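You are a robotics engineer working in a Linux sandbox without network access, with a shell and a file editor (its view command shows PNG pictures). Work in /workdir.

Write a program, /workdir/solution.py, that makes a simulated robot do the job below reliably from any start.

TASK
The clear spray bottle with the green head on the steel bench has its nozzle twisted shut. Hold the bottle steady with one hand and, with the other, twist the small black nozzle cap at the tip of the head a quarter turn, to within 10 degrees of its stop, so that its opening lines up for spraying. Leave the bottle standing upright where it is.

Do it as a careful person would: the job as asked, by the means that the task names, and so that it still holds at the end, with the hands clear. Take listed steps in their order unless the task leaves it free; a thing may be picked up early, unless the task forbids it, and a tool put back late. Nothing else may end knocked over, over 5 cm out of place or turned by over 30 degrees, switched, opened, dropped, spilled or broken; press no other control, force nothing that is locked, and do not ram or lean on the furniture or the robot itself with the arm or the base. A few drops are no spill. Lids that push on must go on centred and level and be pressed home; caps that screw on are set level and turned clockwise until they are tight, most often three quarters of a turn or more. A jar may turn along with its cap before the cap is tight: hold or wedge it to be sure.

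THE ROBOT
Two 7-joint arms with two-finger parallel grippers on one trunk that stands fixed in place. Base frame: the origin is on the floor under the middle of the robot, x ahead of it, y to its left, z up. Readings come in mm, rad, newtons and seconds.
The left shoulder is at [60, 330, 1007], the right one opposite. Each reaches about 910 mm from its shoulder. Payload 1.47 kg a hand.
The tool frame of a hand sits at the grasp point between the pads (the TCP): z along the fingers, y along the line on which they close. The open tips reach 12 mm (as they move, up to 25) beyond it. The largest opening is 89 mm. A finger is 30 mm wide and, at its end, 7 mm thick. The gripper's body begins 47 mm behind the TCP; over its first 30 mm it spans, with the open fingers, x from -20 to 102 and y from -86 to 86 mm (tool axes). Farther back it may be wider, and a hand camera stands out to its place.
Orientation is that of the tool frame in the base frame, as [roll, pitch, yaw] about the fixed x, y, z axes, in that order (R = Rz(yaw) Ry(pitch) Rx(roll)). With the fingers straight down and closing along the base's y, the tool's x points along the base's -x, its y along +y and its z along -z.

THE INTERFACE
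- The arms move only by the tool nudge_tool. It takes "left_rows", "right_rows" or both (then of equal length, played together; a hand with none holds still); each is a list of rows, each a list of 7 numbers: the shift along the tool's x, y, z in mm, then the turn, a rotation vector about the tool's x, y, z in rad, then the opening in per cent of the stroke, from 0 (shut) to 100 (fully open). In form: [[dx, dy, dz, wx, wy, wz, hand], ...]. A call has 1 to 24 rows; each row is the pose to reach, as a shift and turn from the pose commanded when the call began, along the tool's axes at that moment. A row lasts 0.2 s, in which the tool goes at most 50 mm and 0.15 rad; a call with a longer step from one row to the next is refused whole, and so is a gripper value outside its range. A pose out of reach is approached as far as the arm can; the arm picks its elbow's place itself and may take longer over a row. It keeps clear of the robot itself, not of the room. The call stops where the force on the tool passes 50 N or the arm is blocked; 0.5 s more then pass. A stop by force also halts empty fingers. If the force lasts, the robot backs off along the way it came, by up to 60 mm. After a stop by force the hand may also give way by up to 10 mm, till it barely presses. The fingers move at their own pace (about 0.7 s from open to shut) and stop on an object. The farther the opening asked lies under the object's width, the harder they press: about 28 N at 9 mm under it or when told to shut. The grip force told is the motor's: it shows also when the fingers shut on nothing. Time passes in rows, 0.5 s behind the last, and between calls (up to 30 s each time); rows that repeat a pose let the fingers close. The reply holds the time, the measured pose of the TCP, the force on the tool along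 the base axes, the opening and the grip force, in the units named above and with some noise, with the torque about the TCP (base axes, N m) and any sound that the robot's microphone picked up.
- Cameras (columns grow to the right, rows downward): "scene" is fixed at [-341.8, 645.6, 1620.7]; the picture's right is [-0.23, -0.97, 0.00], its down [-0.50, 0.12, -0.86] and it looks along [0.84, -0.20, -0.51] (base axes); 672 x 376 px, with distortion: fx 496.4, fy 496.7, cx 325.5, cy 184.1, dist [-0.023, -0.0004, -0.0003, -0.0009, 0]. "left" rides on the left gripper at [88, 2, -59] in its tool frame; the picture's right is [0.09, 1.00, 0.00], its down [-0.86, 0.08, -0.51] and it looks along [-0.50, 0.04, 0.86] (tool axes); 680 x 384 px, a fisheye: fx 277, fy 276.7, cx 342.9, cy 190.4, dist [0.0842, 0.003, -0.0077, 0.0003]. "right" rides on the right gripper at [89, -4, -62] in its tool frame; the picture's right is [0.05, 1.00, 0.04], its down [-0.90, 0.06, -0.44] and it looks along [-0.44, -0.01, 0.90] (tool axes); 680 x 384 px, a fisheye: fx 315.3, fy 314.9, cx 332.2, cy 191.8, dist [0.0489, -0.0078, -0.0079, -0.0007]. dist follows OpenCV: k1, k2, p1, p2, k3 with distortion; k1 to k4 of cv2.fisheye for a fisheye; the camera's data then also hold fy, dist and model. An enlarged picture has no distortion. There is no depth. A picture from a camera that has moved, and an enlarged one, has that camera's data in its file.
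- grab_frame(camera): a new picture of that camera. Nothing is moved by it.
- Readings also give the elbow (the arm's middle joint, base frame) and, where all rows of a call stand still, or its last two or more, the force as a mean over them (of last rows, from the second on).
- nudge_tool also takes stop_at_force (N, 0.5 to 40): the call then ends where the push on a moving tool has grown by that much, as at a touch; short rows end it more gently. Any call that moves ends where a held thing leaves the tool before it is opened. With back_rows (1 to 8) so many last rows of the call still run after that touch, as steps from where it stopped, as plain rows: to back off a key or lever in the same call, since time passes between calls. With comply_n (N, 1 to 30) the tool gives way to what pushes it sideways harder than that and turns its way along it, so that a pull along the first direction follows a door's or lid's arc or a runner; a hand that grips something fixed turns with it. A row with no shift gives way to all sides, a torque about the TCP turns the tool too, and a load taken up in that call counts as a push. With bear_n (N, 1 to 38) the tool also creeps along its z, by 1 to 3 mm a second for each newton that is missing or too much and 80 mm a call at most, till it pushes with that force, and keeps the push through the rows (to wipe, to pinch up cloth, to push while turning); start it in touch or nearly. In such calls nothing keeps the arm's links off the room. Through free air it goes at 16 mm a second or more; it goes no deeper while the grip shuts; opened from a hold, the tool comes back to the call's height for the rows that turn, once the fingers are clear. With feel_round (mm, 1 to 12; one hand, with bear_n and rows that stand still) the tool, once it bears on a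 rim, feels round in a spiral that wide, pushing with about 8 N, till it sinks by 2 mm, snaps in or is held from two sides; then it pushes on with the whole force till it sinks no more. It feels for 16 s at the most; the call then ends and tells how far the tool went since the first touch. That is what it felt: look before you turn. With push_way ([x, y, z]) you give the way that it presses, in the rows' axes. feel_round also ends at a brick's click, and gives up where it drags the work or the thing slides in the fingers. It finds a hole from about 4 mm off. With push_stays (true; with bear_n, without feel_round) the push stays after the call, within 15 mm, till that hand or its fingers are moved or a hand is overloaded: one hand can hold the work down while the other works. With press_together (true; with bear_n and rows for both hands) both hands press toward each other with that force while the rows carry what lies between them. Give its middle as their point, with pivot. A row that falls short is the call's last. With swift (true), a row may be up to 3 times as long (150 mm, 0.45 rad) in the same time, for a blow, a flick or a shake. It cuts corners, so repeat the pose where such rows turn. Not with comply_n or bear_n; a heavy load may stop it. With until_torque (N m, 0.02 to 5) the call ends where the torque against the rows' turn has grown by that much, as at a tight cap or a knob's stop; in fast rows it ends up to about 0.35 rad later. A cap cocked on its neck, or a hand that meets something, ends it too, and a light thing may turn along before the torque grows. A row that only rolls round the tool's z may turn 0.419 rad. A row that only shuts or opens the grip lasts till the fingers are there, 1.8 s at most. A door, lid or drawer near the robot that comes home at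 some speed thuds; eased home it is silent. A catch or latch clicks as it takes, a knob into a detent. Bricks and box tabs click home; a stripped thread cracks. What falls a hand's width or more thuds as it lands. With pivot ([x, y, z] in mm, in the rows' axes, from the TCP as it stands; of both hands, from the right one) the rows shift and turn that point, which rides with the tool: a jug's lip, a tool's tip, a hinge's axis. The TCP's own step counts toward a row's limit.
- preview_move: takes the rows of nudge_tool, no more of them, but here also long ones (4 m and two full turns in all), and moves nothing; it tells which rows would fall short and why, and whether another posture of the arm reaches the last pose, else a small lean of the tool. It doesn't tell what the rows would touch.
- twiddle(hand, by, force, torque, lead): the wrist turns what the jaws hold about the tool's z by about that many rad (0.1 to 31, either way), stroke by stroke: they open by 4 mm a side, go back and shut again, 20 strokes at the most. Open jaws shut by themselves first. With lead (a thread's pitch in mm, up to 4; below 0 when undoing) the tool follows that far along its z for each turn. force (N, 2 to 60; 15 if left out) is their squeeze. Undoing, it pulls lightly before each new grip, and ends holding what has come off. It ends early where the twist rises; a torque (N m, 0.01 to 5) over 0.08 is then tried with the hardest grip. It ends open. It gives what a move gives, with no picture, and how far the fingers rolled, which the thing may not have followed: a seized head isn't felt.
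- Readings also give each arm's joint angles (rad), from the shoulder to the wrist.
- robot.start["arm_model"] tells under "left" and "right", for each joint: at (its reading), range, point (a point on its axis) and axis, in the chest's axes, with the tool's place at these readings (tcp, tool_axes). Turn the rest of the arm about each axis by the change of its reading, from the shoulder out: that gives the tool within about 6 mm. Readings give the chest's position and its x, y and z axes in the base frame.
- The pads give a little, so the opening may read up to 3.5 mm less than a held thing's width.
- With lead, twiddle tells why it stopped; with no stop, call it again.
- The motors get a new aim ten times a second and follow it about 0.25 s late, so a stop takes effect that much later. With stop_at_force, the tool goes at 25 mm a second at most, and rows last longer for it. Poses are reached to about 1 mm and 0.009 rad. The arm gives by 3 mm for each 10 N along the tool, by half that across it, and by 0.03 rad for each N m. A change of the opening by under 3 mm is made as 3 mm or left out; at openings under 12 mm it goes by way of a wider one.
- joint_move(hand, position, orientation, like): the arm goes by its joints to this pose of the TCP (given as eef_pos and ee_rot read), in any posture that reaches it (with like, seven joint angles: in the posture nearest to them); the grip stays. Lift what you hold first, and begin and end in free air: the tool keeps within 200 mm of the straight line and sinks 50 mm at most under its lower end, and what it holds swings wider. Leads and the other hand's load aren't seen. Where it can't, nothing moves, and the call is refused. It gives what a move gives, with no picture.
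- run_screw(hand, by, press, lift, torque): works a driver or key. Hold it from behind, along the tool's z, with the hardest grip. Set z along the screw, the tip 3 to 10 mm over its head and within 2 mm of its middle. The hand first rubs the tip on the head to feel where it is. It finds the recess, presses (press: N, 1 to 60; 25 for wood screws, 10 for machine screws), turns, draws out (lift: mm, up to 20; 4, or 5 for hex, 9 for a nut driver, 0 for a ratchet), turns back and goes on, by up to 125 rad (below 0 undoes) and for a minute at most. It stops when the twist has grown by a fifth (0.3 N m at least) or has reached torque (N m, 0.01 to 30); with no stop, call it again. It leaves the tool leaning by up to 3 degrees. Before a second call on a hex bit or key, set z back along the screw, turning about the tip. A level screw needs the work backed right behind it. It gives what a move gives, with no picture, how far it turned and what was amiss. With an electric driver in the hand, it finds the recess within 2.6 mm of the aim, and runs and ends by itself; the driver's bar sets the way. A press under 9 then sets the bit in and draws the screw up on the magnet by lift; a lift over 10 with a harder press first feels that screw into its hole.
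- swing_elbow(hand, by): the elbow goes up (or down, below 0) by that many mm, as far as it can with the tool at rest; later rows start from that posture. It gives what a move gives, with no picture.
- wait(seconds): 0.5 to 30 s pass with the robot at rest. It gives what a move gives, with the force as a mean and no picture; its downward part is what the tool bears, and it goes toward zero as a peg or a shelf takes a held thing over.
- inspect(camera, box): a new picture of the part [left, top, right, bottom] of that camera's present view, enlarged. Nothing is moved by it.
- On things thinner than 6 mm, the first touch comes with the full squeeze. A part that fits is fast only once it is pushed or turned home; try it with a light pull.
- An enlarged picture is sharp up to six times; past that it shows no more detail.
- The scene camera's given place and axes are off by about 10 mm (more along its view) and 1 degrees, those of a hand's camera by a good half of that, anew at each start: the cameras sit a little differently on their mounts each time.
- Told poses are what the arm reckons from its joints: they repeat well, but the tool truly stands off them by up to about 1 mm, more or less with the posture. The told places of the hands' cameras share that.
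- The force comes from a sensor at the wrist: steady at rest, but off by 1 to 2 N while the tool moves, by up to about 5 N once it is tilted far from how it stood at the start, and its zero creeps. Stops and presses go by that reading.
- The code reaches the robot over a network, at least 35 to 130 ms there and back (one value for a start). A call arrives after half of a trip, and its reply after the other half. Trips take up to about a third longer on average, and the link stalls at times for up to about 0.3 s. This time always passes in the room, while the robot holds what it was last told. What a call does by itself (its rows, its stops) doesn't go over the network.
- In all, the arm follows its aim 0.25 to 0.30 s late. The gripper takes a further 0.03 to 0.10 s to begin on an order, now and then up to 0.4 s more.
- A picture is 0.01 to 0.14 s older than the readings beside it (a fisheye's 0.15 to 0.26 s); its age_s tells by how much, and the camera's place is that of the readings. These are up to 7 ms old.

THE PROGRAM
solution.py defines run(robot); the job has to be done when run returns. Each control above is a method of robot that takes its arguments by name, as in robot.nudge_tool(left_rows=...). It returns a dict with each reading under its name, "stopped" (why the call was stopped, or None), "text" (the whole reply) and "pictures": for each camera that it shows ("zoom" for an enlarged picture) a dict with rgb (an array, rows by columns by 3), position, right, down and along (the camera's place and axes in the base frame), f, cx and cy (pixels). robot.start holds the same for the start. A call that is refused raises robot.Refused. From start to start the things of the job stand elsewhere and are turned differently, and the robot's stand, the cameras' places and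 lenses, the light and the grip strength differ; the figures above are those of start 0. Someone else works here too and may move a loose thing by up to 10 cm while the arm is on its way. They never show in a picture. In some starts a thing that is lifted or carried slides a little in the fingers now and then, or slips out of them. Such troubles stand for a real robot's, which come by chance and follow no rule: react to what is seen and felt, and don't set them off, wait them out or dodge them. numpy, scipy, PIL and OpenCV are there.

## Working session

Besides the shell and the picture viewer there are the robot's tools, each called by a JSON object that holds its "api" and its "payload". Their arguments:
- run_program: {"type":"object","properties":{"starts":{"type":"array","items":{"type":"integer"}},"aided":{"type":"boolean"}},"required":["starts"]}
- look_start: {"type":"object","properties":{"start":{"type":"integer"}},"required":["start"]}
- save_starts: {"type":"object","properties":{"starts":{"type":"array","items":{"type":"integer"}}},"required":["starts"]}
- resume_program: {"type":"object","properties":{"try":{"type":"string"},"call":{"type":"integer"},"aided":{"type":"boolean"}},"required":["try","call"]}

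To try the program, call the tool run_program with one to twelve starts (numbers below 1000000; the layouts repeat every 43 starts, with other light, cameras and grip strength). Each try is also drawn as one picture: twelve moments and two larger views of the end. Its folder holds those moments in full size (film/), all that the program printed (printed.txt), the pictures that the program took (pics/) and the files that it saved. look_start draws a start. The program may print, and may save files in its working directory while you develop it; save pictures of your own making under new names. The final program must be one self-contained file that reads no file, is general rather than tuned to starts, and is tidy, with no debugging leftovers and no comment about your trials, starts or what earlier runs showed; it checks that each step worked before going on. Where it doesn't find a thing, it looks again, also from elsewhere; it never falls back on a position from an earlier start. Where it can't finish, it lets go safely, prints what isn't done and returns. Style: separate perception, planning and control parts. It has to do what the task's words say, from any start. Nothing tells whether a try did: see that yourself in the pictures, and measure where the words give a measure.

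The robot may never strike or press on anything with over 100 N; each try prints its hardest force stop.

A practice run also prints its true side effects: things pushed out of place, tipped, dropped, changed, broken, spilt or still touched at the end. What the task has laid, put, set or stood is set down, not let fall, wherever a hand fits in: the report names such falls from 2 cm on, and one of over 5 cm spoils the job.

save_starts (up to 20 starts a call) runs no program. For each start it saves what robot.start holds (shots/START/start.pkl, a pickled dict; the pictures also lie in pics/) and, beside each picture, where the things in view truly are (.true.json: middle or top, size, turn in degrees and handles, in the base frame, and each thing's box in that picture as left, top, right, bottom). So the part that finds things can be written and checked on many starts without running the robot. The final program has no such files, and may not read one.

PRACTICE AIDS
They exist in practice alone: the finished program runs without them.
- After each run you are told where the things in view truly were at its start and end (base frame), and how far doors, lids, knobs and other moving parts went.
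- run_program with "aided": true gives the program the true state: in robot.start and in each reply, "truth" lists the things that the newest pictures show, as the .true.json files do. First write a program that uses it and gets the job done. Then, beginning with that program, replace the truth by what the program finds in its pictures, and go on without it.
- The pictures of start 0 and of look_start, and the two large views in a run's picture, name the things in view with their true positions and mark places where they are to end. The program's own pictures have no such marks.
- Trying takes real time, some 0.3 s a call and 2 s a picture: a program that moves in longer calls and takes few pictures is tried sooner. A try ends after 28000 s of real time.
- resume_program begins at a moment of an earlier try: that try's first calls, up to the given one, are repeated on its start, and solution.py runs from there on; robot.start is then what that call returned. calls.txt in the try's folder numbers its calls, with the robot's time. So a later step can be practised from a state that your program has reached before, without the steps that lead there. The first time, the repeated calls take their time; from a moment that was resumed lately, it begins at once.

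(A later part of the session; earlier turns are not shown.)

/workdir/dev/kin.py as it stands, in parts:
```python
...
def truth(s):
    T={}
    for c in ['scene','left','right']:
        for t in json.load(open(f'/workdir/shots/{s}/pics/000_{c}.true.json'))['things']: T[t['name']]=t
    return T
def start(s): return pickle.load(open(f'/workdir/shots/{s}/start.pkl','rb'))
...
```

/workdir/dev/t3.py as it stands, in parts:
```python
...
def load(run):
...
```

View /workdir/start0/pics/000_scene.png

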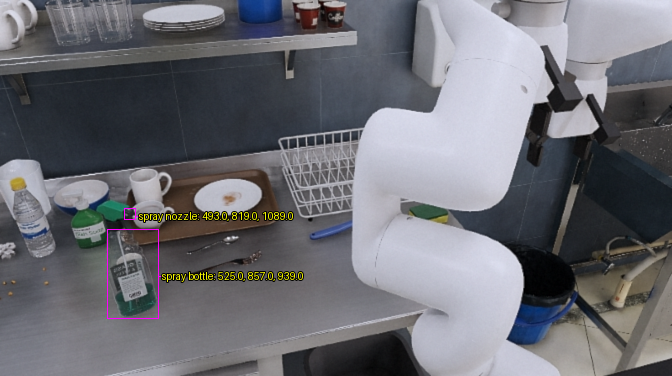

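View /workdir/start0/pics/000_left.png

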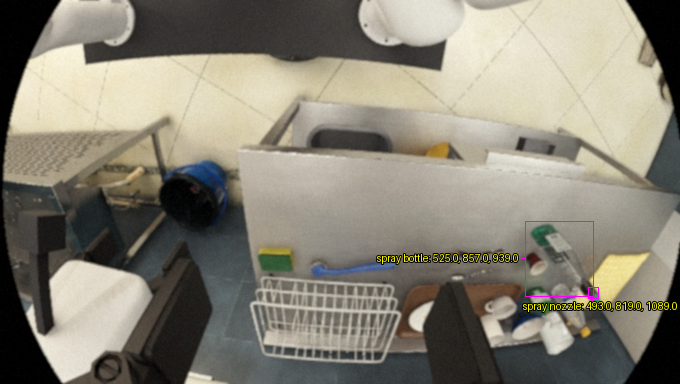

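```bash
cd /workdir && ls runs/008_start33 runs/008_start33/film runs/009_start38 runs/009_start38/pics | head -100; cat dev/t3.py dev/t4.py dev/t5.py dev/t6.py dev/sheet.py dev/e3.py dev/feas.py
```

```text
runs/008_start33:
calls.txt
film
film.png
pics
printed.txt
solution.py

runs/008_start33/film:
00_0s.png
01_0s.png
02_9s.png
03_9s.png
04_9s.png
05_9s.png
06_14s.png
07_14s.png
08_14s.png
09_14s.png
10_14s.png
11_14s.png

runs/009_start38:
calls.txt
data.pkl
film
film.png
pics
printed.txt
solution.py

runs/009_start38/pics:
000_left.json
000_left.png
000_right.json
000_right.png
000_scene.json
000_scene.png
005_right.json
005_right.png
006_zoom.json
006_zoom.png
012_left.json
012_left.png
013_zoom.json
013_zoom.png
019_right.json
019_right.png
020_zoom.json
020_zoom.png
026_right.json
026_right.png
027_zoom.json
027_zoom.png
033_right.json
033_right.png
034_zoom.json
034_zoom.png
040_right.json
040_right.png
041_zoom.json
041_zoom.png
047_right.json
047_right.png
048_zoom.json
048_zoom.png
049_zoom.json
049_zoom.png
055_left.json
055_left.png
056_zoom.json
056_zoom.png
061_left.json
061_left.png
062_zoom.json
062_zoom.png
069_left.json
069_left.png
070_zoom.json
070_zoom.png
076_left.json
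076_left.png
077_zoom.json
077_zoom.png
082_left.json
082_left.png
083_zoom.json
083_zoom.png
089_left.json
089_left.png
090_zoom.json
090_zoom.png
096_left.json
096_left.png
097_zoom.json
097_zoom.png
098_zoom.json
098_zoom.png
from kin import *
import re,glob
np.set_printoptions(precision=2,suppress=True,linewidth=220)
def load(run):
    s=int(run.split('start')[1]);st=start(s%43);A={h:Arm(st,h) for h in('left','right')};last={h:np.array(st[h+'_joint angles']) for h in A};t0=0;out=[]
    for l in open(run+'/printed.txt'):
        m=re.match(r'(\w+) (left|right) t ([\d.]+) .* q (\[.*?\]) stop (.*)',l)
        if not m: continue
        h=m[2];q=np.array(eval(m[4]));t=float(m[3])
        if m[1] in('line','turn') and m[5]=='None': out.append((h,A[h],last[h],q,t-t0))
        last[h]=q;t0=t
    return out
def jac(a,q):
    p,R,P,A=a.fk(q);return p[0],R[0],np.concatenate([np.cross(A,p[:,None]-P)/1000,A],2)[0].T,P[0]
def track(a,q0,q1,n=12):
    p0,R0,_,_=jac(a,q0);p1,R1,_,_=jac(a,q1);w=Rot.from_matrix(R0.T@R1).as_rotvec();q=q0.copy()
    for i in range(1,n+1):
        for k in range(2):
            p,R,J,_=jac(a,q)
            e=np.r_[(p0+(p1-p0)*i/n-p)/1000,Rot.from_matrix(R0@Rot.from_rotvec(w*i/n).as_matrix()@R.T).as_rotvec()]
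            q=q+J.T@np.linalg.solve(J@J.T+1e-6*np.eye(6),e)
    return q
if __name__=='__main__':
  for run in ['../runs/007_start33','../runs/009_start38']:
    for h,a,q0,q1,dt in load(run):
        q=track(a,q0,q1);N=np.linalg.svd(jac(a,q1)[2])[2][-1];N*=np.sign(N[2])
        print(h[0],'%.1f'%dt,q1,q1-q,'null %.3f'%(N@(q1-q)),'elbow',jac(a,q1)[3][3].round())
exec(open('p_head.py').read()+open('p_perc.py').read())
import pickle,time
from sheet import sheet
np.set_printoptions(precision=2,suppress=True,linewidth=220)
def overlay(v,fit,o):
    im=v.rgb[:,:,::-1].copy();m=render(v,fit)
    for k,c in((1,(0,0,255)),(2,(255,0,255))): cv2.drawContours(im,cv2.findContours((m==k).astype('u1'),1,1)[0],-1,c,1)
    if o is not None:
        for p,e in zip(v.project(v.eye+o.rays),o.misses(fit)): cv2.circle(im,tuple(int(round(x)) for x in p),3,(0,255,255) if abs(e)<.6 else (255,0,0),-1)
    return im
if __name__=='__main__':
  ims=[];out={}
  for s in(38,12):
    D=pickle.load(open(f'../runs/009_start{s}/data.pkl','rb'));T=D['T'];print(T['spray bottle'],T['spray nozzle']['centre']);out[s]=[]
    for d in D['views']:
        if d['kind']!='head':continue
        v=View(d['cam'],d['pic']);t=time.time();R=[refine_fit(v,f) for f in rough_fits(v)]
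        if not R: print('none');ims.append(v.rgb[:,:,::-1]);continue
        q,fit,o=max(R,key=lambda r:r[0]);print('%.2f'%(time.time()-t),[(round(r[0],2).item() if r[0] else 0,round(r[1][3]/DEG)) for r in R],fit[:3],fit[3:]/DEG)
        ims.append(overlay(v,fit,o))
  sheet(ims[:16],'../v/z.png',4,500,500)
exec(open('t4.py').read().split("if __name__")[0])
Ds={s:pickle.load(open(f'../runs/009_start{s}/data.pkl','rb')) for s in(38,12)}
prof=SHROUD.sides[0][:,[0,2]].ravel();m0=np.r_[prof,SHROUD.sides[1,0,1],1.5,54,5.6,2.0]
def build(m): 
    k=len(prof);a,b,r=m[k+2:]
    return Prism(m[:k].reshape(-1,2),m[k],m[k+1]),Prism([(a,b),(45,b),(45,-b),(a,-b)],b,r)
V=[]
for s,D in Ds.items():
    nd=(D['T']['spray bottle']['yaw']+123.7)*DEG
    for i,d in enumerate(D['views']):
        if d['kind']!='head':continue
        v=View(d['cam'],d['pic']);F=[f for f in rough_fits(v) if abs(wrap(f[3]-nd))<.3]
        if F: V.append([s,v,F[0],i])
m=m0.copy()
tr={}
for s,D in Ds.items():
    b=D['T']['spray bottle'];n=D['T']['spray nozzle']['centre'];tr[s]=np.r_[b['centre'][:2],n[2],(b['yaw']+123.7)*DEG,(n[2]-b['foot_top_z'][0])/270]
X=np.concatenate([np.r_[tr[s],np.zeros(12)] for s in Ds])
for it in range(4):
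    SHROUD,CAP=build(m);O=[]
    for e in V:
        q,e[2],o=refine_fit(e[1],e[2])
        if q>.75:
            # barycentric link to the vertices
            vs=np.vstack([SHROUD.sides.reshape(-1,3),CAP.sides.reshape(-1,3)]);ij=[]
            for p,w in zip(o.points,o.ways):
                d=np.linalg.norm(np.cross(vs-p,w),axis=1);t=(vs-p)@w;on=np.flatnonzero(d<1e-6)
                ij.append((on[np.argmin(t[on])],on[np.argmax(t[on])]))
            O.append((e[0],o,np.array(ij),e[3]))
    def res(z,split=False):
        mm=z[34:];S,C=build(mm);vs=np.vstack([S.sides.reshape(-1,3),C.sides.reshape(-1,3)]);out=[]
        for s,o,ij,_ in O:
            x=z[:17] if s==38 else z[17:34];mt=x[5:11] if o.view.camera=='left' else x[11:17]
            o2=replace(o,points=vs[ij[:,0]],ways=unit(vs[ij[:,1]]-vs[ij[:,0]]),radii=np.where(ij[:,0]<len(prof),S.rounding,C.rounding))
            out.append(o2.misses(np.r_[x[:4],0,0],x[4],mt))
        if split: return out
        for s,x in((38,z[:17]),(12,z[17:34])):
            out+=[(x[:5]-tr[s])/[.7,.7,.7,.5*DEG,.002],x[5:]/np.tile([4,4,4,.5*DEG,.5*DEG,.5*DEG],2)]
        return np.concatenate(out+[(mm-m0)/2])
    z=least_squares(res,np.r_[X,m],loss='soft_l1',f_scale=.5,x_scale='jac',max_nfev=12).x;X=z[:34];m=z[34:]
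    print(len(O),[(s,i,round(float(np.sqrt(np.median(r**2))),2)) for (s,_,_,i),r in zip(O,res(z,True))])
    for s,x in((38,z[:17]),(12,z[17:34])): print(x[:3]-tr[s][:3],(x[3]-tr[s][3])/DEG,x[4]/tr[s][4],x[5:8],x[8:11]/DEG,x[11:14],x[14:]/DEG)
    print(m)
exec(open('t4.py').read().split("if __name__")[0])
ims=[]
for s,idx in ((38,(3,5,8,10,12,14)),):
    D=pickle.load(open(f'../runs/009_start{s}/data.pkl','rb'))
    for i in idx:
        d=D['views'][i];v=View(d['cam'],d['pic']);R=[refine_fit(v,f) for f in rough_fits(v)]
        q,fit,o=max(R,key=lambda r:r[0]);print(i,q,fit[:3],fit[3:]/DEG)
        im=overlay(v,fit,o);ys,xs=np.nonzero(render(v,fit));ims.append(cv2.resize(im[max(0,ys.min()-15):ys.max()+15,max(0,xs.min()-15):xs.max()+15],None,fx=2,fy=2))
sheet(ims,'../v/z.png',3,620,560)
import cv2,glob,numpy as np,sys
def sheet(files,out,cols=4,W=480,H=400):
    ims=[]
    for f in files:
        im=cv2.imread(f) if isinstance(f,str) else f;k=min(W/im.shape[1],H/im.shape[0]);im=cv2.resize(im,None,fx=k,fy=k,interpolation=cv2.INTER_AREA)[:H,:W]
        c=np.zeros((H,W,3),np.uint8);c[:im.shape[0],:im.shape[1]]=im
        if isinstance(f,str): cv2.putText(c,'/'.join(f.split('/')[-3::2]),(3,14),0,0.45,(0,255,255),1)
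        ims.append(c)
    while len(ims)%cols: ims.append(ims[0]*0)
    cv2.imwrite(out,np.vstack([np.hstack(ims[i:i+cols]) for i in range(0,len(ims),cols)]))
if __name__=='__main__':
    sheet(sys.argv[1:],'/workdir/v/z.png')
def run(robot):
    import warnings; warnings.simplefilter('ignore')
    B=Bot(robot); T={t['name']:t for t in robot.start['truth']}
    b=T['spray bottle'];n=T['spray nozzle'];c=np.array(b['centre']);N=np.array(n['centre']);yaw=b['yaw'];nd=yaw+123.7
    H=np.array([*(c[:2]*.8+N[:2]*.2),N[2]-18]); log=[];views=[]
    def go(h,p,R,legs=4):
        p0,R0=B.pose(h); w=Rot.from_matrix(R0.T@R).as_rotvec()
        for i in range(1,legs+1):
            q=B.q(h); r=B.line(h,p0+(p-p0)*i/legs,R0@Rot.from_rotvec(w*i/legs).as_matrix(),step=40,turn=0.14); log.append((h,q,B.q(h)))
    def view(h,whole=False):
        p=robot.grab_frame(camera=h)['pictures'][h]
        z=zoom(robot,h,p,H,68)['pictures']['zoom']; views.append(dict(cam=h,pic=z,pose=B.pose(h),kind='head'))
        if whole: views.append(dict(cam=h,pic=zoom(robot,h,p,c+[0,0,20],175)['pictures']['zoom'],pose=B.pose(h),kind='whole'))
    def at(X,az,el,d,roll):
        R=tool(az,el,roll)@Rot.from_euler('y',22,degrees=True).as_matrix()
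        return X-tool(az,el,0)[:,2]*d-R@[90,0,-60],R
    go('right',np.array([330,-330,1330.]),tool(10,55,180))
    view('right')
    go('left',np.array([330,230,1330.]),tool(-30,55,180)); view('left')
    go('right',*at(H,nd-90,50,200,180)); view('right')
    go('right',*at(H,nd-90,0,200,180)); view('right')
    go('right',*at(H,nd-90,0,200,180+60)); view('right')
    go('right',*at(H,nd-90,0,200,180+120)); view('right')
    go('right',*at(c+[0,0,20],yaw+90,0,260,180+90)); view('right',True)
    go('left',*at(H,nd+180,55,200,180)); view('left')
    go('left',*at(H,nd+180,55,200,270)); view('left')
    go('left',*at(H,nd+180,30,200,360)); view('left')
    go('left',*at(H,nd+180,0,200,270)); view('left')
    go('left',*at(H,nd+180-30,0,200,270)); view('left')
    go('left',*at(H,nd+180,-25,200,180)); view('left')
    go('left',*at(c+[0,0,20],yaw,0,260,270)); view('left',True)
    pickle.dump(dict(log=log,views=views,T=T),open('data.pkl','wb'))
from kin import *
rng=np.random.default_rng(0)
def ok(arm,poses,n=24):
    p=np.repeat([a for a,b in poses],n,0);R=np.repeat([b for a,b in poses],n,0)
    q=rng.uniform([-1,-.8,-1,.5,-3,-1.4,-3],[1.3,1,1,2.5,3,2.5,3],(len(p),7))
    arm.hi[3]=2.6
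    q,e=arm.ik(p,R,q); return (e<2e-3).reshape(-1,n).any(1)
for s in range(43):
    T=truth(s);st=start(s);b=T['spray bottle'];n=T['spray nozzle'];yaw=b['yaw'];nd=yaw+123.7
    c=np.array(b['centre']);foot=b['foot_top_z'][0]
    o=f"{s:2d} {c[:2]} n {nd:4.0f} "
    for side in('left','right'):
        arm=Arm(st,side); D=range(-30,31,10)
        ps=[]
        for d in D:
            R=tool(nd+d+180,0,0); ps.append((np.array([*c[:2],n['centre'][2]])-R[:,2]*72,R))
        o+=f"| {side[0]} tw "+''.join('#' if k else '.' for k in ok(arm,ps))
        for a in (0,180):
            ps=[]
            for d in D:
                R=tool(yaw+a+d,0,0); ps.append((c-R[:,2]*10,R))
            o+=f" h{a} "+''.join('#' if k else '.' for k in ok(arm,ps))
    print(o)
```

View /workdir/runs/007_start33/film.png

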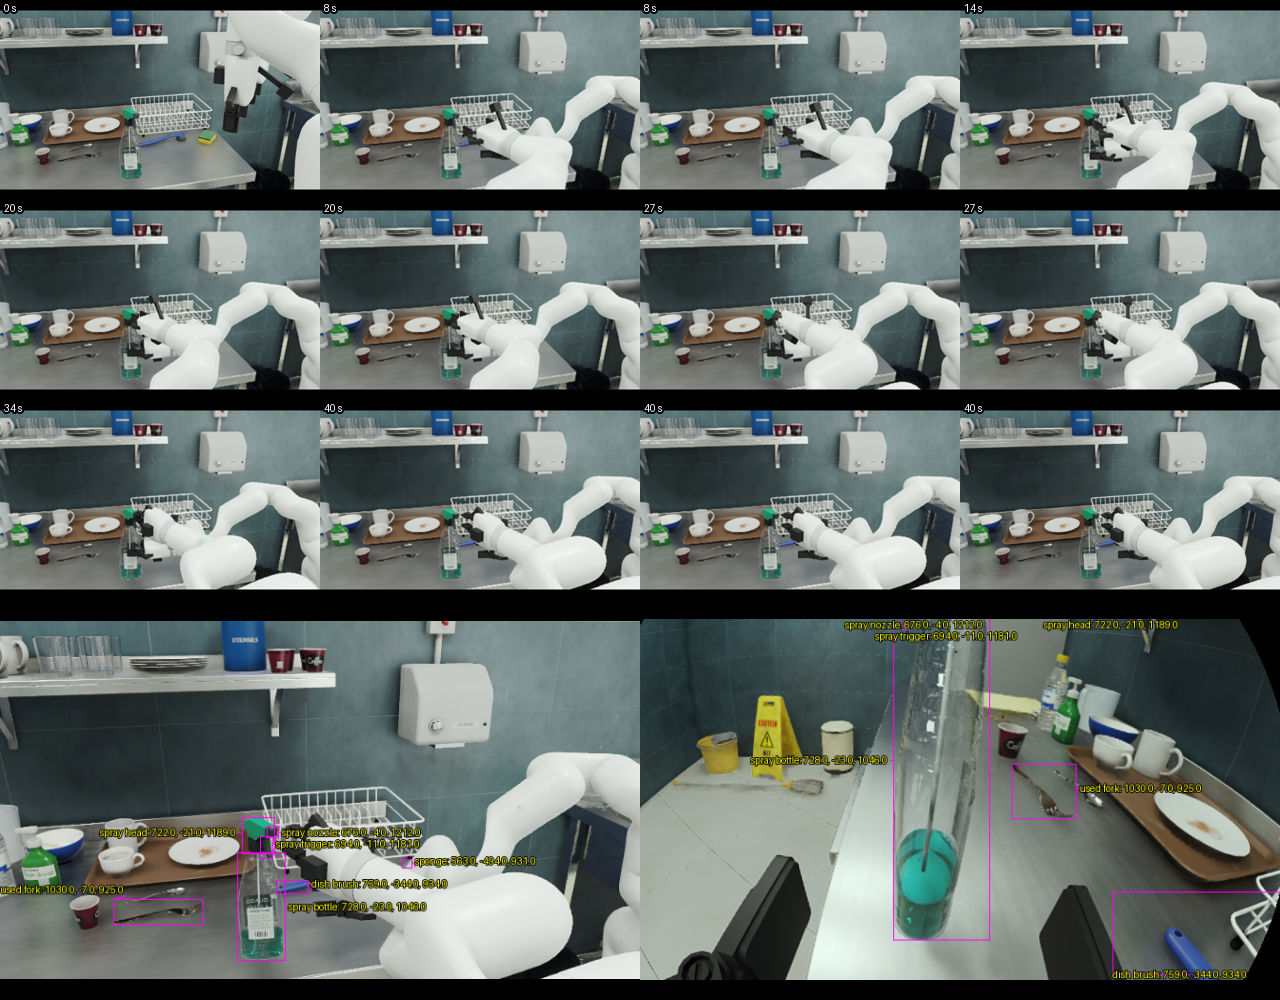

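```bash
cd /workdir && cut -c1-330 runs/007_start33/printed.txt | head -60; python3 -c "
import pickle,numpy as np
np.set_printoptions(precision=3,suppress=True,linewidth=200)
s=pickle.load(open('shots/33/start.pkl','rb'))
print(s.keys())
for k,v in s['arm_model']['left'].items(): print(k,np.array(v))
print({k:v for k,v in s['pictures']['left'].items() if k!='rgb'})
print({k:v for k,v in s['pictures']['scene'].items() if k!='rgb'})
"
```

```text
like [ 0.42  0.04 -0.14  2.3   2.64  0.83 -2.78]
jm right t 3.8 [622.8, -102.2, 1045.7] F [-1.5, -0.3, 0.0] T [0.0, 0.0, -0.09] op 88.8 0.0 q [0.415, 0.035, -0.136, 2.299, 2.637, 0.829, -2.777] stop None
like [ 0.68 -0.03  0.08  2.29  0.62 -0.79 -0.46]
jm left t 8.4 [561.6, 34.2, 1212.0] F [-1.0, -0.8, 0.5] T [0.01, 0.1, 0.18] op 88.8 0.0 q [-0.621, 0.642, 1.773, 2.175, 0.731, -1.171, -1.176] stop None
line right t 9.4 [663.9, -71.8, 1046.5] F [-1.2, -0.4, -0.2] T [0.02, -0.03, -0.06] op 88.8 0.0 q [0.435, 0.18, -0.117, 2.115, 2.672, 0.785, -2.773] stop None
line left t 10.4 [608.5, 16.3, 1211.2] F [-1.3, -1.9, 0.4] T [0.02, 0.08, 0.3] op 88.8 0.0 q [-0.445, 0.667, 1.581, 1.997, 0.688, -1.1, -1.208] stop None
{'position': array([ 550.1,   30.7, 1303.9]), 'right': array([-0.4201, -0.9064, -0.0445]), 'down': array([-0.3889,  0.2242, -0.8936]), 'along': array([ 0.82  , -0.3582, -0.4466]), 'f': 1700.6, 'cx': 521.8, 'cy': 54.5, 'age_s': 0.226, 'rgb': (680, 680, 3)}
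every row is in reach
line right t 14.0 [719.0, -29.6, 1046.3] F [-1.6, -0.2, -0.1] T [0.01, -0.02, -0.12] op 88.8 0.0 q [0.461, 0.38, -0.101, 1.834, 2.7, 0.7, -2.754] stop None
grip right t 15.4 [718.9, -29.9, 1046.1] F [-1.6, -0.6, 0.1] T [-0.01, 0.0, -0.06] op 58.0 0.2 q [0.457, 0.38, -0.101, 1.834, 2.684, 0.705, -2.742] stop None
grip right t 17.3 [718.8, -30.1, 1046.1] F [-1.8, -0.9, 0.0] T [0.02, -0.01, -0.07] op 44.4 15.3 q [0.457, 0.38, -0.101, 1.834, 2.684, 0.705, -2.742] stop None
[{'name': 'spray bottle', 'centre': [727.0, -23.0, 1046.0], 'size': [91.0, 50.0, 265.0], 'yaw': 37.0, 'tilt': 0, 'foot_top_z': [913.0, 1178.0]}, {'name': 'spray nozzle', 'centre': [676.0, -6.0, 1212.0], 'handles': [[675.0, -5.0, 1212.0]], 'moves': 'turns', 'axis': [0.95, -0.33, 0.0], 'pivot': [676.0, -6.0, 1212.0], 'now': 0.0, '
{'stopped': None, 'text': 'left hand would fall short: row 5 (row 5: the arm would meet the other arm; short by 853.0 mm and 0.0 rad; no clear posture reaches the last pose from here)', 'left hand would fall short': 'row 5 (row 5: the arm would meet the other arm; short by 853.0 mm and 0.0 rad; no clear posture reaches the last 
line left t 18.7 [632.6, 8.8, 1212.8] F [-1.2, -1.3, 0.7] T [0.04, 0.12, 0.24] op 28.8 0.0 q [-0.374, 0.684, 1.501, 1.902, 0.672, -1.047, -1.225] stop None
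line left t 20.5 [655.5, 1.3, 1211.3] F [-1.4, -1.5, 0.7] T [0.03, 0.13, 0.27] op 28.8 0.1 q [-0.295, 0.71, 1.424, 1.806, 0.658, -1.007, -1.248] stop None
grip left t 22.0 [655.4, 1.6, 1211.5] F [-1.0, 0.0, 0.5] T [0.02, 0.04, 0.27] op 16.8 27.5 q [-0.295, 0.71, 1.424, 1.806, 0.66, -1.009, -1.248] stop None
[{'name': 'spray bottle', 'centre': [727.0, -24.0, 1046.0], 'size': [91.0, 50.0, 265.0], 'yaw': 37.0, 'tilt': 0, 'foot_top_z': [913.0, 1178.0]}, {'name': 'spray nozzle', 'centre': [675.0, -7.0, 1212.0], 'handles': [[674.0, -7.0, 1212.0]], 'moves': 'turns', 'axis': [0.95, -0.33, 0.0], 'pivot': [675.0, -7.0, 1212.0], 'now': 0.0, '
turn left t 23.7 [655.4, 1.6, 1211.5] F [-0.7, -0.3, 1.4] T [0.04, 0.11, 0.29] op 16.8 28.0 q [-0.278, 0.651, 1.36, 1.813, 0.674, -0.979, -1.417] stop None
[None, 13.2, -0.0, None, None, None, None] [-1.4, -2.5, 0.9] [0.06, 0.02, 0.02] low a turn about the tool's z of: [2.269, -6.283]
chest position: [-0.1, -0.1, 1006.8]
chest axes: [[1.0, 0.0, 0.0], [0.0, 1.0, 0.0], [0.0, 0.0, 1.0]]
turn left t 25.4 [655.5, 1.6, 1211.6] F [-1.4, 0.4, 0.4] T [0.04, 0.08, 0.13] op 16.8 27.8 q [-0.25, 0.576, 1.271, 1.829, 0.679, -0.935, -1.56] stop None
[None, 26.6, -0.0, None, None, None, None] [-0.3, -2.2, 2.1] [0.23, 0.08, 0.17] llow a turn about the tool's z of: [1.92, -6.283]
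chest position: [-0.1, -0.1, 1006.8]
chest axes: [[1.0, 0.0, 0.0], [0.0, 1.0, 0.0], [0.0, 0.0, 1.0]]
turn left t 26.9 [655.8, 1.3, 1211.7] F [-1.5, 0.3, 0.6] T [0.04, 0.12, 0.23] op 16.8 28.2 q [-0.22, 0.525, 1.199, 1.84, 0.681, -0.902, -1.731] stop None
[None, 39.8, -0.0, None, None, None, None] [-0.7, -2.1, 2.8] [0.18, 0.04, 0.08] urn about the tool's z of: [1.745, -6.283]
chest position: [-0.1, -0.1, 1006.8]
chest axes: [[1.0, 0.0, 0.0001], [0.0, 1.0, 0.0], [-0.0001, 0.0, 1.0]]
turn left t 28.6 [655.8, 1.7, 1211.8] F [-1.2, -0.1, 0.3] T [0.03, 0.05, 0.26] op 16.8 27.7 q [-0.176, 0.469, 1.108, 1.854, 0.677, -0.869, -1.887] stop None
[None, 53.1, -0.0, None, None, None, None] [-0.9, -1.7, 2.8] [0.15, 0.03, 0.02] urn about the tool's z of: [1.571, -6.283]
chest position: [-0.1, -0.1, 1006.8]
chest axes: [[1.0, 0.0, 0.0001], [0.0, 1.0, 0.0], [-0.0001, 0.0, 1.0]]
turn left t 30.1 [655.7, 1.8, 1211.8] F [-1.4, -0.1, 0.7] T [0.05, 0.11, 0.26] op 16.8 27.6 q [-0.143, 0.438, 1.049, 1.861, 0.672, -0.85, -2.079] stop None
[None, 66.6, -0.0, None, None, None, None] [-1.1, -1.9, 2.8] [0.14, 0.0, 0.03] low a turn about the tool's z of: [1.222, -6.283]
chest position: [-0.1, -0.1, 1006.8]
chest axes: [[1.0, 0.0, 0.0], [0.0, 1.0, 0.0], [0.0, 0.0, 1.0]]
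turn left t 31.8 [655.7, 1.7, 1212.1] F [-1.3, -0.2, 0.5] T [0.04, 0.1, 0.28] op 16.8 27.8 q [-0.087, 0.4, 0.96, 1.869, 0.665, -0.826, -2.253] stop None
[None, 79.9, -0.0, None, None, None, None] [-1.0, -1.9, 2.8] [0.15, 0.0, 0.03] urn about the tool's z of: [1.047, -6.283]
chest position: [-0.1, -0.1, 1006.8]
chest axes: [[1.0, 0.0, 0.0001], [0.0, 1.0, 0.0], [-0.0001, 0.0, 1.0]]
turn left t 33.8 [655.2, 1.0, 1212.3] F [-1.9, -1.8, 0.4] T [-0.53, 0.26, 0.23] op 17.2 28.0 q [-0.035, 0.374, 0.881, 1.88, 0.649, -0.812, -2.416] stop None
[None, 90.0, -0.0, None, None, None, None] [-1.4, -2.0, 2.7] [0.19, 0.01, -0.05] urn about the tool's z of: [0.873, -6.283]
chest position: [-0.2, -0.1, 1006.8]
chest axes: [[1.0, 0.0, 0.0001], [0.0, 1.0, 0.0], [-0.0001, 0.0, 1.0]]
grip left t 35.4 [655.3, 1.4, 1211.4] F [-1.0, -1.4, 0.4] T [0.02, 0.08, 0.24] op 29.5 0.2 q [-0.031, 0.37, 0.876, 1.881, 0.649, -0.81, -2.428] stop None
line left t 36.4 [608.7, 17.0, 1212.2] F [-1.2, -1.4, 0.2] T [0.01, 0.06, 0.26] op 29.5 0.1 q [-0.164, 0.194, 0.97, 2.091, 0.646, -0.82, -2.283] stop None
grip right t 38.2 [718.9, -29.9, 1046.0] F [-1.7, -0.3, -0.1] T [0.0, -0.01, -0.1] op 88.8 0.2 q [0.461, 0.38, -0.103, 1.834, 2.697, 0.7, -2.754] stop None
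line right t 39.6 [630.5, -96.3, 1045.1] F [-1.7, 0.0, 0.1] T [-0.01, 0.01, -0.13] op 88.8 0.1 q [0.419, 0.065, -0.133, 2.265, 2.642, 0.824, -2.78] stop None
dict_keys(['stopped', 'text', 'time_s', 'left_eef_pos', 'left_ee_rot', 'left_contact_force', 'left_wrist_torque', 'left_opening', 'left_gripper_force', 'left_joint angles', 'left_elbow', 'right_eef_pos', 'right_ee_rot', 'right_contact_force', 'right_wrist_torque', 'right_opening', 'right_gripper_force', 'right_joint angles', 'right_elbow', 'chest position', 'chest axes', 'pictures', 'arm_model'])
at [ 0.667 -0.086  0.07   1.018  0.008  2.209 -2.399]
range [[-3.054  3.054]
 [-2.025  2.059]
 [-3.054  3.054]
 [-0.052  3.159]
 [-3.054  3.054]
 [-1.658  3.107]
 [-3.054  3.054]]
point [[ 60.  330.    0. ]
 [ 60.  330.    0. ]
 [ 40.2 345.5 291.9]
 [ 79.  310.4 296.4]
 [247.4 155.6 562.8]
 [247.4 155.6 562.8]
 [303.5 104.2 465.9]]
axis [[ 0.     0.    -1.   ]
 [ 0.618  0.786  0.   ]
 [ 0.068 -0.053 -0.996]
 [ 0.671  0.741  0.006]
 [-0.593  0.542 -0.596]
 [ 0.675  0.738 -0.001]
 [-0.     0.001  1.   ]]
slides [False False False False False False False]
tcp [303.5 104.1 316.1]
tool_axes [[-1.    -0.001 -0.   ]
 [-0.001  1.    -0.001]
 [ 0.    -0.001 -1.   ]]
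{'position': array([ 211. ,  110.1, 1382.8]), 'right': array([0.043, 0.994, 0.098]), 'down': array([ 0.894, -0.082,  0.441]), 'along': array([ 0.447,  0.069, -0.892]), 'f': 298.7, 'cx': 320.3, 'cy': 188.1, 'fy': 298.3, 'dist': array([ 0.047, -0.017, -0.007, -0.001]), 'model': 'fisheye', 'age_s': 0.234}
{'position': array([ 203.4,  631.6, 1538.1]), 'right': array([-0.865, -0.502,  0.   ]), 'down': array([-0.16 ,  0.275, -0.948]), 'along': array([ 0.476, -0.82 , -0.319]), 'f': 486.6, 'cx': 331.6, 'cy': 185.9, 'fy': 488.7, 'dist': array([-0.036,  0.019, -0.001, -0.   ,  0.   ]), 'model': 'radial', 'age_s': 0.038}
```

```bash
cd /workdir/dev && cat > p_head.py <<'EOF'
"""Twist the nozzle cap of a spray bottle open while the other hand holds the bottle.

Lengths are in mm and angles in rad, in the robot's base frame unless told otherwise.
A pose is a 4 x 4 matrix.
"""
from dataclasses import dataclass, replace
from itertools import product

import cv2
import numpy as np
from scipy.ndimage import gaussian_filter1d
from scipy.optimize import least_squares
from scipy.spatial.distance import cdist
from scipy.spatial.transform import Rotation, Slerp

DEG = np.pi / 180
UP = np.array([0.0, 0.0, 1.0])
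HANDS = ("left", "right")
CAMERAS = HANDS + ("scene",)
OTHER = {"left": "right", "right": "left"}
SIDE = {"left": 1, "right": -1}


class Trouble(Exception):
    """A step did not work."""


# ---------------------------------------------------------------------------------------------
# Geometry
# ---------------------------------------------------------------------------------------------

def unit(vectors):
    return vectors / np.linalg.norm(vectors, axis=-1, keepdims=True)


def rotation(vector):
    return Rotation.from_rotvec(vector).as_matrix()


def turn_vector(axes):
    return Rotation.from_matrix(axes).as_rotvec()


def pose_of(position, axes):
    pose = np.eye(4)
    pose[:3, :3], pose[:3, 3] = axes, position
    return pose


def pointing(position, heading, dip, roll):
    """The pose whose z has this heading and dip; at roll 0 its x (a hand's camera) is on top."""
    ahead = np.array([[0.0, 0.0, 1.0], [0.0, -1.0, 0.0], [1.0, 0.0, 0.0]])
    return pose_of(position, rotation(heading * UP) @ rotation([0, dip, 0]) @ ahead @ rotation(roll * UP))


def advanced(pose, distance=0.0, roll=0.0):
    """The pose moved along, and rolled about, its own z."""
    return pose @ pose_of(distance * UP, rotation(roll * UP))


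def apart(first, second):
    """The distance and the angle between two poses."""
    step = np.linalg.inv(first) @ second
    return np.linalg.norm(step[:3, 3]), np.linalg.norm(turn_vector(step[:3, :3]))


def interpolate(poses, knots, at):
    """Poses on the straight ways between the given ones, which lie at the knots."""
    poses = np.asarray(poses)
    between = np.tile(np.eye(4), (len(at), 1, 1))
    between[:, :3, :3] = Slerp(knots, Rotation.from_matrix(poses[:, :3, :3]))(at).as_matrix()
    between[:, :3, 3] = np.column_stack([np.interp(at, knots, poses[:, i, 3]) for i in range(3)])
    return between


EOF
cat > p_bottle.py <<'EOF'
NOZZLE_HEIGHT = 270.0
CAP_WIDTH = 15.2
HEAD_FRONT = 43.2


@dataclass
class Bottle:
    """The head's pose (x along the nozzle, origin on the bottle's axis) and the bottle's relative size."""
    head: np.ndarray
    scale: float

    def point(self, x, y, z):
        """The place of a point of the model."""
        return self.head[:3, 3] + self.head[:3, :3] @ [x, y, z] * self.scale

    @property
    def foot(self):
        return self.head[:3, 3] - NOZZLE_HEIGHT * self.scale * UP

    @property
    def heading(self):
        return np.arctan2(self.head[1, 0], self.head[0, 0])

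    @property
    def lean(self):
        return np.arccos(min(1.0, self.head[2, 2]))

    def shifted(self, shift, turn):
        return replace(self, head=pose_of(self.head[:3, 3] + shift, rotation(turn * UP) @ self.head[:3, :3]))


EOF
cat > p_plan.py <<'EOF'
# ---------------------------------------------------------------------------------------------
# Planning
# ---------------------------------------------------------------------------------------------

BODY_TO_NOZZLE = 123.7 * DEG
HOLD_SHORT = 12.0
FINGER_REACH = 25.0
HOLD_STYLES = [(135, 28 * DEG, np.pi), (135, 20 * DEG, np.pi), (135, 10 * DEG, np.pi), (122, 4 * DEG, 0.0)]
TWIST_STYLES = [(-90 * DEG, 90 * DEG), (0.0, 90 * DEG), (90 * DEG, 180 * DEG)]
HAND_BALLS = np.array([(0, 0, -247, 50), (0, 0, -190, 45), (0, 0, -140, 45), (0, 0, -100, 48),
                       (0, 45, -65, 32), (0, -45, -65, 32), (0, 35, -25, 20), (0, -35, -25, 20),
                       (0, 0, 5, 22), (88, 0, -60, 24)], float)
ARM_RADII = [65, 85, 62, 62, 78, 58, 55, 55, 55, 65]
BALL_RADII = np.r_[ARM_RADII, HAND_BALLS[:, 3]]


class Arm:
    """One arm's kinematics; each method works on a batch of postures."""

    def __init__(self, start, hand):
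        model = start["arm_model"][hand]
        chest = pose_of(start["chest position"], np.transpose(start["chest axes"]))
        self.zero = np.array(model["at"])
        self.low, self.high = np.transpose(model["range"])
        self.points = np.array(model["point"]) @ chest[:3, :3].T + chest[:3, 3]
        self.axes = unit(np.array(model["axis"]) @ chest[:3, :3].T)
        self.crosses = np.array([np.cross(np.eye(3), axis) for axis in self.axes])
        tool = chest @ pose_of(model["tcp"], np.transpose(model["tool_axes"]))
        self.tool = pose_of(tool[:3, 3], rotation(turn_vector(tool[:3, :3])))

    def forward(self, postures):
        """The tool's poses, a point on each joint's axis, and these axes."""
        link = np.tile(np.eye(4), (len(postures), 1, 1))
        turn, shift = link[:, :3, :3], link[:, :3, 3]
        points, axes = [], []
        for angle, point, axis, cross in zip((postures - self.zero).T[..., None, None],
                                             self.points, self.axes, self.crosses):
            points.append(turn @ point + shift)
            axes.append(turn @ axis)
            turn[:] = turn @ (np.eye(3) + np.sin(angle) * cross + (1 - np.cos(angle)) * (cross @ cross))
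            shift[:] = points[-1] - turn @ point
        return link @ self.tool, np.stack(points, 1), np.stack(axes, 1)

    def step(self, postures, aims):
        """The least joint motion toward the aims: the new postures, the misses before it, the agility."""
        tools, points, axes = self.forward(postures)
        miss = np.hstack([(aims - tools)[:, :3, 3] / 1000,
                          turn_vector(aims[:, :3, :3] @ tools[:, :3, :3].swapaxes(1, 2))])
        effects = np.concatenate([np.cross(axes, tools[:, None, :3, 3] - points) / 1000, axes], 2)
        inverse = effects @ np.linalg.inv(effects.swapaxes(1, 2) @ effects + 1e-5 * np.eye(6))
        change = (inverse @ miss[..., None])[..., 0]
        change /= np.maximum(1, np.abs(change).max(1, keepdims=True) / 0.4)
        return postures + change, np.linalg.norm(miss, axis=1), 1 / np.linalg.norm(inverse, axis=(1, 2))

    def postures_for(self, aims, present):
        """Postures of various kinds that reach the aims, and the aim's index for each."""
        wrists = product((-1.8, 0.0, 1.8), (-0.9, 0.9), (-1.8, 0.0, 1.8))
        seeds = np.array([present] + [np.r_[present[:4], wrist] for wrist in wrists])
        index = np.repeat(np.arange(len(aims)), len(seeds))
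        postures = np.tile(seeds, (len(aims), 1))
        for _ in range(30):
            postures, miss, _ = self.step(postures, aims[index])
            postures = np.clip(postures, self.low + 0.4, self.high - 0.4)
        return postures[miss < 0.002], index[miss < 0.002]

    def balls(self, postures):
        """The middles of the balls that stand for the arm and the hand."""
        tools, points, axes = self.forward(postures)
        shoulder, elbow, wrist = points[:, 1], points[:, 3], points[:, 5]
        arm = [shoulder - 130 * UP, shoulder] + [shoulder - k * axes[:, 2] for k in (100, 200)]
        arm += [elbow] + [wrist + k * axes[:, 4] for k in (280, 210, 140, 70, 0)]
        hand = HAND_BALLS[:, :3] @ tools[:, :3, :3].swapaxes(1, 2) + tools[:, None, :3, 3]
        return np.concatenate([np.stack(arm, 1), hand], 1)


def least_gap(balls, radii, others, other_radii):
    """For each posture, the least gap between its balls and the other, fixed ones."""
    gaps = (cdist(balls.reshape(-1, 3), others) - other_radii).min(1)
    return (gaps.reshape(len(balls), -1) - radii).min(1)


@dataclass
class Route:
    """A free way to the first pose of a course, which is then followed in straight lines."""
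    way: np.ndarray
    course: list
    posture: np.ndarray
    cost: float
    dbg: object = None


class Planner:
    def __init__(self, start):
        self.arms = {hand: Arm(start, hand) for hand in HANDS}

    def room(self, hand, postures, agility, other_balls, bottle):
        """How much room postures leave in each respect: 0 is the least allowed, 1 is ample."""
        arm = self.arms[hand]
        balls = arm.balls(postures)
        own = np.linalg.norm(balls[:, 9:, None] - balls[:, None, :4], axis=3) - BALL_RADII[9:, None] - BALL_RADII[:4]
        heights = balls[..., 2] - BALL_RADII - bottle.foot[2]
        column = np.array([bottle.point(0, 0, -depth) for depth in (25, 80, 140, 200)])
        measures = [
            (least_gap(balls, BALL_RADII, column, 55 * bottle.scale), 25, 60),
            (np.minimum(postures - arm.low, arm.high - postures).min(1), 0.25, 0.6),
            (agility, 0.02, 0.06),
            (own.min((1, 2)), 0, 40),
            (least_gap(balls, BALL_RADII, other_balls, BALL_RADII), 5, 30),
            (heights[:, 4:12].min(1), 45, 160),
            (heights[:, 12:].min(1), 25, 80),
        ]
        return np.column_stack([(value - least) / (ample - least) for value, least, ample in measures])

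    def routes(self, hand, postures, courses, bottle):
        """The best workable route for each course that has one, the cheapest first."""
        arm, present = self.arms[hand], postures[hand]
        goals, index = arm.postures_for(np.array([course[0] for course in courses]), present)
        if not len(goals):
            return []
        ways = np.stack([arm.forward(present + share * (goals - present))[0] for share in np.linspace(0, 1, 36)], 1)
        legs = len(courses[0]) - 1
        at = np.linspace(0, legs, 8 * legs + 1)
        lines = np.array([interpolate(course, np.arange(legs + 1), at) if legs else course for course in courses])
        other_balls = self.arms[OTHER[hand]].balls(postures[OTHER[hand]][None])[0]
        now, travel, rooms, trace = np.tile(present, (len(goals), 1)), 0.0, [], []
        for aims in np.concatenate([ways, lines[index]], 1).swapaxes(0, 1):
            then, miss, agility = arm.step(arm.step(now, aims)[0], aims)
            travel += np.where(miss < 0.04, np.linalg.norm(then - now, axis=1), np.inf)
            rooms.append(self.room(hand, then, agility, other_balls, bottle))
            now = then
            trace.append(now)
        rooms = np.array(rooms)
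        rooms[ways.shape[1]:, :, 0] = 1
        tightest = (rooms - np.minimum(rooms[0] - 0.05, 0)).min(0)
        costs = np.where(tightest.min(1) < 0, np.inf, ((1 - np.minimum(tightest, 1)) ** 2).sum(1) + 0.04 * travel)
        best = {}
        for i in np.argsort(costs):
            if np.isfinite(costs[i]):
                best.setdefault(index[i], Route(ways[i], courses[index[i]], now[i], costs[i], (index[i], tightest[i], np.array(trace)[:, i])))
        return list(best.values())


def hold_courses(bottle, placed):
    carry = placed.head @ np.linalg.inv(bottle.head)
    courses = []
    for side, (height, dip, roll) in product((0, np.pi), HOLD_STYLES):
        middle = bottle.foot + height * bottle.scale * UP
        grasp = advanced(pointing(middle, bottle.heading - BODY_TO_NOZZLE + side, dip, roll), -HOLD_SHORT)
        far = advanced(grasp, -130)
        far[2, 3] = middle[2] + 70
        courses.append([far, advanced(grasp, -65), grasp, carry @ grasp])
    return courses


def cap_pose(bottle):
    """The tool's pose, camera on top, with the fingertips on the cap and just short of the head."""
    on_axis = pose_of(bottle.point(HEAD_FRONT, 0, 0), bottle.head[:3, :3]) @ pointing(np.zeros(3), np.pi, 0, 0)
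    return advanced(on_axis, -FINGER_REACH - 3)


def twist_courses(bottle):
    courses = []
    for roll, swing in TWIST_STYLES:
        grasp = advanced(cap_pose(bottle), roll=roll)
        courses.append([advanced(grasp, -70, swing), advanced(grasp, -50, swing / 2), advanced(grasp, -30),
                        grasp, advanced(grasp, roll=100 * DEG)])
    return courses
EOF
cat > t7.py <<'EOF'
import sys,time,pickle,json
from kin import truth,start
exec(open('p_head.py').read()+open('p_bottle.py').read()+open('p_plan.py').read())
np.set_printoptions(precision=2,suppress=True,linewidth=220)
def true_bottle(s):
    T=truth(s);b=T['spray bottle'];n=T['spray nozzle']['centre']
    return Bottle(pose_of([*b['centre'][:2],n[2]],rotation((b['yaw']+123.7)*DEG*UP)),(n[2]-b['foot_top_z'][0])/270)
if __name__=='__main__':
  for s in range(43):
    st=start(s);P=Planner(st);B=true_bottle(s);Q={h:np.array(st[h+'_joint angles']) for h in HANDS};t=time.time()
    for h in HANDS[::-1]:
        r=P.routes(h,Q,[[pointing([330,SIDE[h]*300,1340],-SIDE[h]*25*DEG,52*DEG,np.pi)]],B)
        if not r: print(s,h,'no lookout');continue
        Q[h]=r[0].posture
    if s<3: print(Q)
    o=f'{s:2d} {B.foot} {B.heading/DEG%360:4.0f}'
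    for h in HANDS[::-1]:
        H=P.routes(h,Q,hold_courses(B,B),B)
        o+=f' | {h[0]} hold '+' '.join(f'{r.dbg[0]}:{r.cost:.1f}' for r in H)
        T=P.routes(OTHER[h],{**Q,h:H[0].posture} if H else Q,twist_courses(B),B)
        o+=' tw '+' '.join(f'{r.dbg[0]}:{r.cost:.1f}' for r in T)
    print(o,'%.1fs'%(time.time()-t))
EOF
python3 t7.py
```

```text
{'left': array([-1.  , -0.85,  0.16,  1.76,  0.81,  1.89,  2.22]), 'right': array([-0.27, -0.81,  0.  ,  1.82,  0.41,  1.6 ,  2.56])}
 0 [525. 857. 819.]  230 | r hold  tw 1:1.0 0:1.2 | l hold 0:0.4 1:0.5 3:0.6 2:0.9 tw  0.6s
{'left': array([-0.74, -0.83,  0.12,  1.79,  0.67,  1.76,  2.34]), 'right': array([-0.62, -0.82,  0.09,  1.8 ,  0.61,  1.71,  2.39])}
 1 [748. 137. 813.]  138 | r hold 0:0.8 3:1.1 tw  | l hold 0:0.5 1:0.7 3:1.0 2:1.0 tw  0.8s
{'left': array([-0.79, -0.83,  0.13,  1.78,  0.7 ,  1.79,  2.31]), 'right': array([-0.33, -0.81,  0.02,  1.81,  0.45,  1.61,  2.53])}
 2 [564. 130. 890.]  145 | r hold 3:0.9 tw 1:0.6 0:0.7 2:0.7 | l hold 1:0.4 2:0.6 0:0.8 3:1.1 tw  0.8s
 3 [793.  24. 807.]  176 | r hold 1:1.3 tw  | l hold  tw 0:0.5 2:0.6 1.0s
 4 [ 469. -321.  813.]   42 | r hold 4:1.0 0:1.0 3:1.1 7:1.2 1:1.7 tw  | l hold 0:0.4 1:0.5 2:0.9 3:1.5 tw  0.6s
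 5 [792. -59. 796.]  110 | r hold 0:1.7 2:2.4 tw  | l hold 0:0.5 1:0.7 3:1.5 2:1.7 tw  0.7s
 6 [824. -81. 818.]  181 | r hold 0:0.7 1:1.2 tw  | l hold  tw 1:1.0 0:1.1 2:1.2 0.6s
 7 [781. 124. 801.]   81 | r hold  tw  | l hold 0:0.4 1:0.5 3:0.7 2:1.0 tw  0.6s
 8 [559. -30. 908.]  116 | r hold 0:0.9 1:1.1 2:1.3 3:1.6 tw 0:0.9 | l hold 1:0.6 2:0.8 0:0.9 3:1.0 tw  0.9s
 9 [681.  43. 817.]  163 | r hold  tw 0:0.3 | l hold 3:0.5 1:0.6 0:0.6 2:1.0 tw 2:0.6 0.6s
10 [588. -73. 903.]  190 | r hold 0:0.8 1:1.1 tw  | l hold 7:0.5 6:0.5 5:0.5 4:1.0 tw 0:0.7 0.7s
11 [547. -91. 804.]   99 | r hold 3:1.0 0:2.4 tw 0:0.4 2:0.5 1:1.2 | l hold 0:0.6 1:1.0 3:1.4 2:2.2 tw  0.7s
12 [ 705. -199.  794.]  108 | r hold 3:1.7 1:2.5 tw 0:0.4 2:0.6 | l hold 1:0.7 0:0.9 3:1.3 2:1.4 tw  0.7s
13 [ 654. -106.  803.]  151 | r hold  tw 0:0.3 1:1.1 | l hold 0:0.5 1:0.6 3:0.9 2:1.1 tw  0.6s
14 [823.  41. 812.]  179 | r hold 1:1.1 tw 0:1.1 | l hold  tw 0:0.2 2:0.4 1:1.2 0.6s
15 [755.  68. 911.]  219 | r hold  tw 1:0.3 0:1.3 | l hold 5:0.3 6:0.5 7:0.5 4:0.6 tw  0.7s
16 [582.  18. 797.]  224 | r hold 0:1.1 3:1.4 1:1.4 tw  | l hold 4:0.3 5:0.4 7:0.7 6:0.9 tw 2:1.3 1:1.3 0.6s
17 [ 388. -176.  883.]  134 | r hold  tw 0:0.5 1:0.8 | l hold  tw 0:0.5 2:0.9 0.7s
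18 [764.  51. 908.]  100 | r hold 1:0.5 3:0.7 0:0.8 2:1.0 tw  | l hold 1:0.6 0:0.8 2:0.8 3:1.1 tw  0.6s
19 [ 703. -166.  809.]   72 | r hold 0:0.9 3:1.1 1:1.2 tw  | l hold 0:0.4 1:0.5 2:1.0 tw  0.6s
20 [680.  14. 914.]  182 | r hold 1:0.8 0:0.9 tw 0:1.2 | l hold  tw 2:0.6 0:0.6 1:0.9 0.9s
21 [786. -15. 803.]  134 | r hold 1:1.6 tw 0:0.8 1:1.2 | l hold 1:0.6 3:0.8 2:1.1 0:1.4 tw  0.7s
22 [812.  40. 876.]  202 | r hold 2:1.2 tw 1:0.3 0:0.7 | l hold  tw 0:0.4 0.6s
23 [769.  76. 828.]   64 | r hold  tw  | l hold 0:0.3 1:0.4 3:0.6 2:0.8 tw  0.4s
24 [ 663. -219.  795.]  144 | r hold  tw 0:0.3 | l hold  tw 0:0.5 2:0.6 0.7s
25 [ 634. -121.  917.]  158 | r hold 1:0.8 0:0.9 tw  | l hold  tw 1:0.5 2:1.2 0:1.3 0.9s
26 [731.  69. 805.]  106 | r hold 0:0.9 1:1.2 3:1.2 tw  | l hold 0:0.4 1:0.8 3:1.4 tw  0.6s
27 [819. -35. 788.]   88 | r hold 0:1.1 1:1.2 2:2.1 tw  | l hold 0:0.4 1:0.6 3:1.7 2:1.8 tw  0.5s
28 [694. -99. 879.]   71 | r hold 0:0.6 1:0.6 3:0.7 2:1.3 tw  | l hold 1:0.4 0:0.4 2:0.6 3:1.2 tw  0.4s
29 [ 729. -137.  803.]  213 | r hold 0:0.6 1:1.0 3:1.5 2:1.8 tw  | l hold 5:0.6 7:0.7 4:0.7 6:1.0 tw 2:0.8 1:1.1 0.4s
30 [ 611. -127.  815.]  211 | r hold 0:1.0 3:1.2 tw  | l hold 4:0.3 5:0.4 7:0.6 6:0.9 tw 2:1.0 0.9s
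31 [749. -25. 812.]  199 | r hold 0:0.7 1:1.1 3:1.2 tw  | l hold  tw  0.8s
32 [697.  17. 906.]  107 | r hold 1:0.8 0:0.8 2:1.1 tw 0:0.3 2:2.0 | l hold 1:0.4 0:0.5 3:0.9 2:0.9 tw  0.8s
33 [727. -24. 913.]  161 | r hold 2:1.9 tw 0:0.2 | l hold 2:0.6 3:0.8 1:0.9 tw  0.9s
34 [699. -94. 786.]  126 | r hold 3:1.6 tw 0:0.4 1:0.5 2:0.6 | l hold 1:0.7 3:1.1 2:1.1 0:1.2 tw  0.7s
35 [741. 159. 804.]  204 | r hold 0:0.6 1:1.0 tw 0:1.2 | l hold  tw  0.5s
36 [ 589. -169.  800.]  166 | r hold  tw 0:0.3 1:0.3 2:0.4 | l hold  tw 0:1.7 1:2.3 0.5s
37 [644.  81. 901.]  174 | r hold 1:0.6 2:1.3 0:2.2 tw  | l hold 1:0.4 0:0.6 2:0.6 3:0.6 tw  1.0s
38 [656.  -5. 901.]  112 | r hold 0:0.8 1:1.1 2:1.3 tw  | l hold 1:0.5 0:0.7 3:0.7 2:1.0 tw  0.8s
39 [ 591. -136.  872.]   66 | r hold 3:0.7 0:0.7 1:0.9 tw 0:1.3 | l hold 1:0.6 0:0.7 3:0.8 2:0.9 tw  0.7s
40 [ 617. -158.  899.]  160 | r hold 0:0.9 1:1.1 tw  | l hold  tw 1:0.9 0:1.3 2:1.5 0.8s
41 [587. -13. 882.]  141 | r hold 0:0.8 1:1.3 tw 0:0.3 | l hold 1:0.4 2:0.6 0:0.7 3:0.8 tw  1.0s
42 [736. -74. 901.]  112 | r hold 0:0.8 1:0.9 2:1.3 3:1.3 tw  | l hold 1:0.4 2:0.6 0:0.6 3:0.6 tw  0.8s
```

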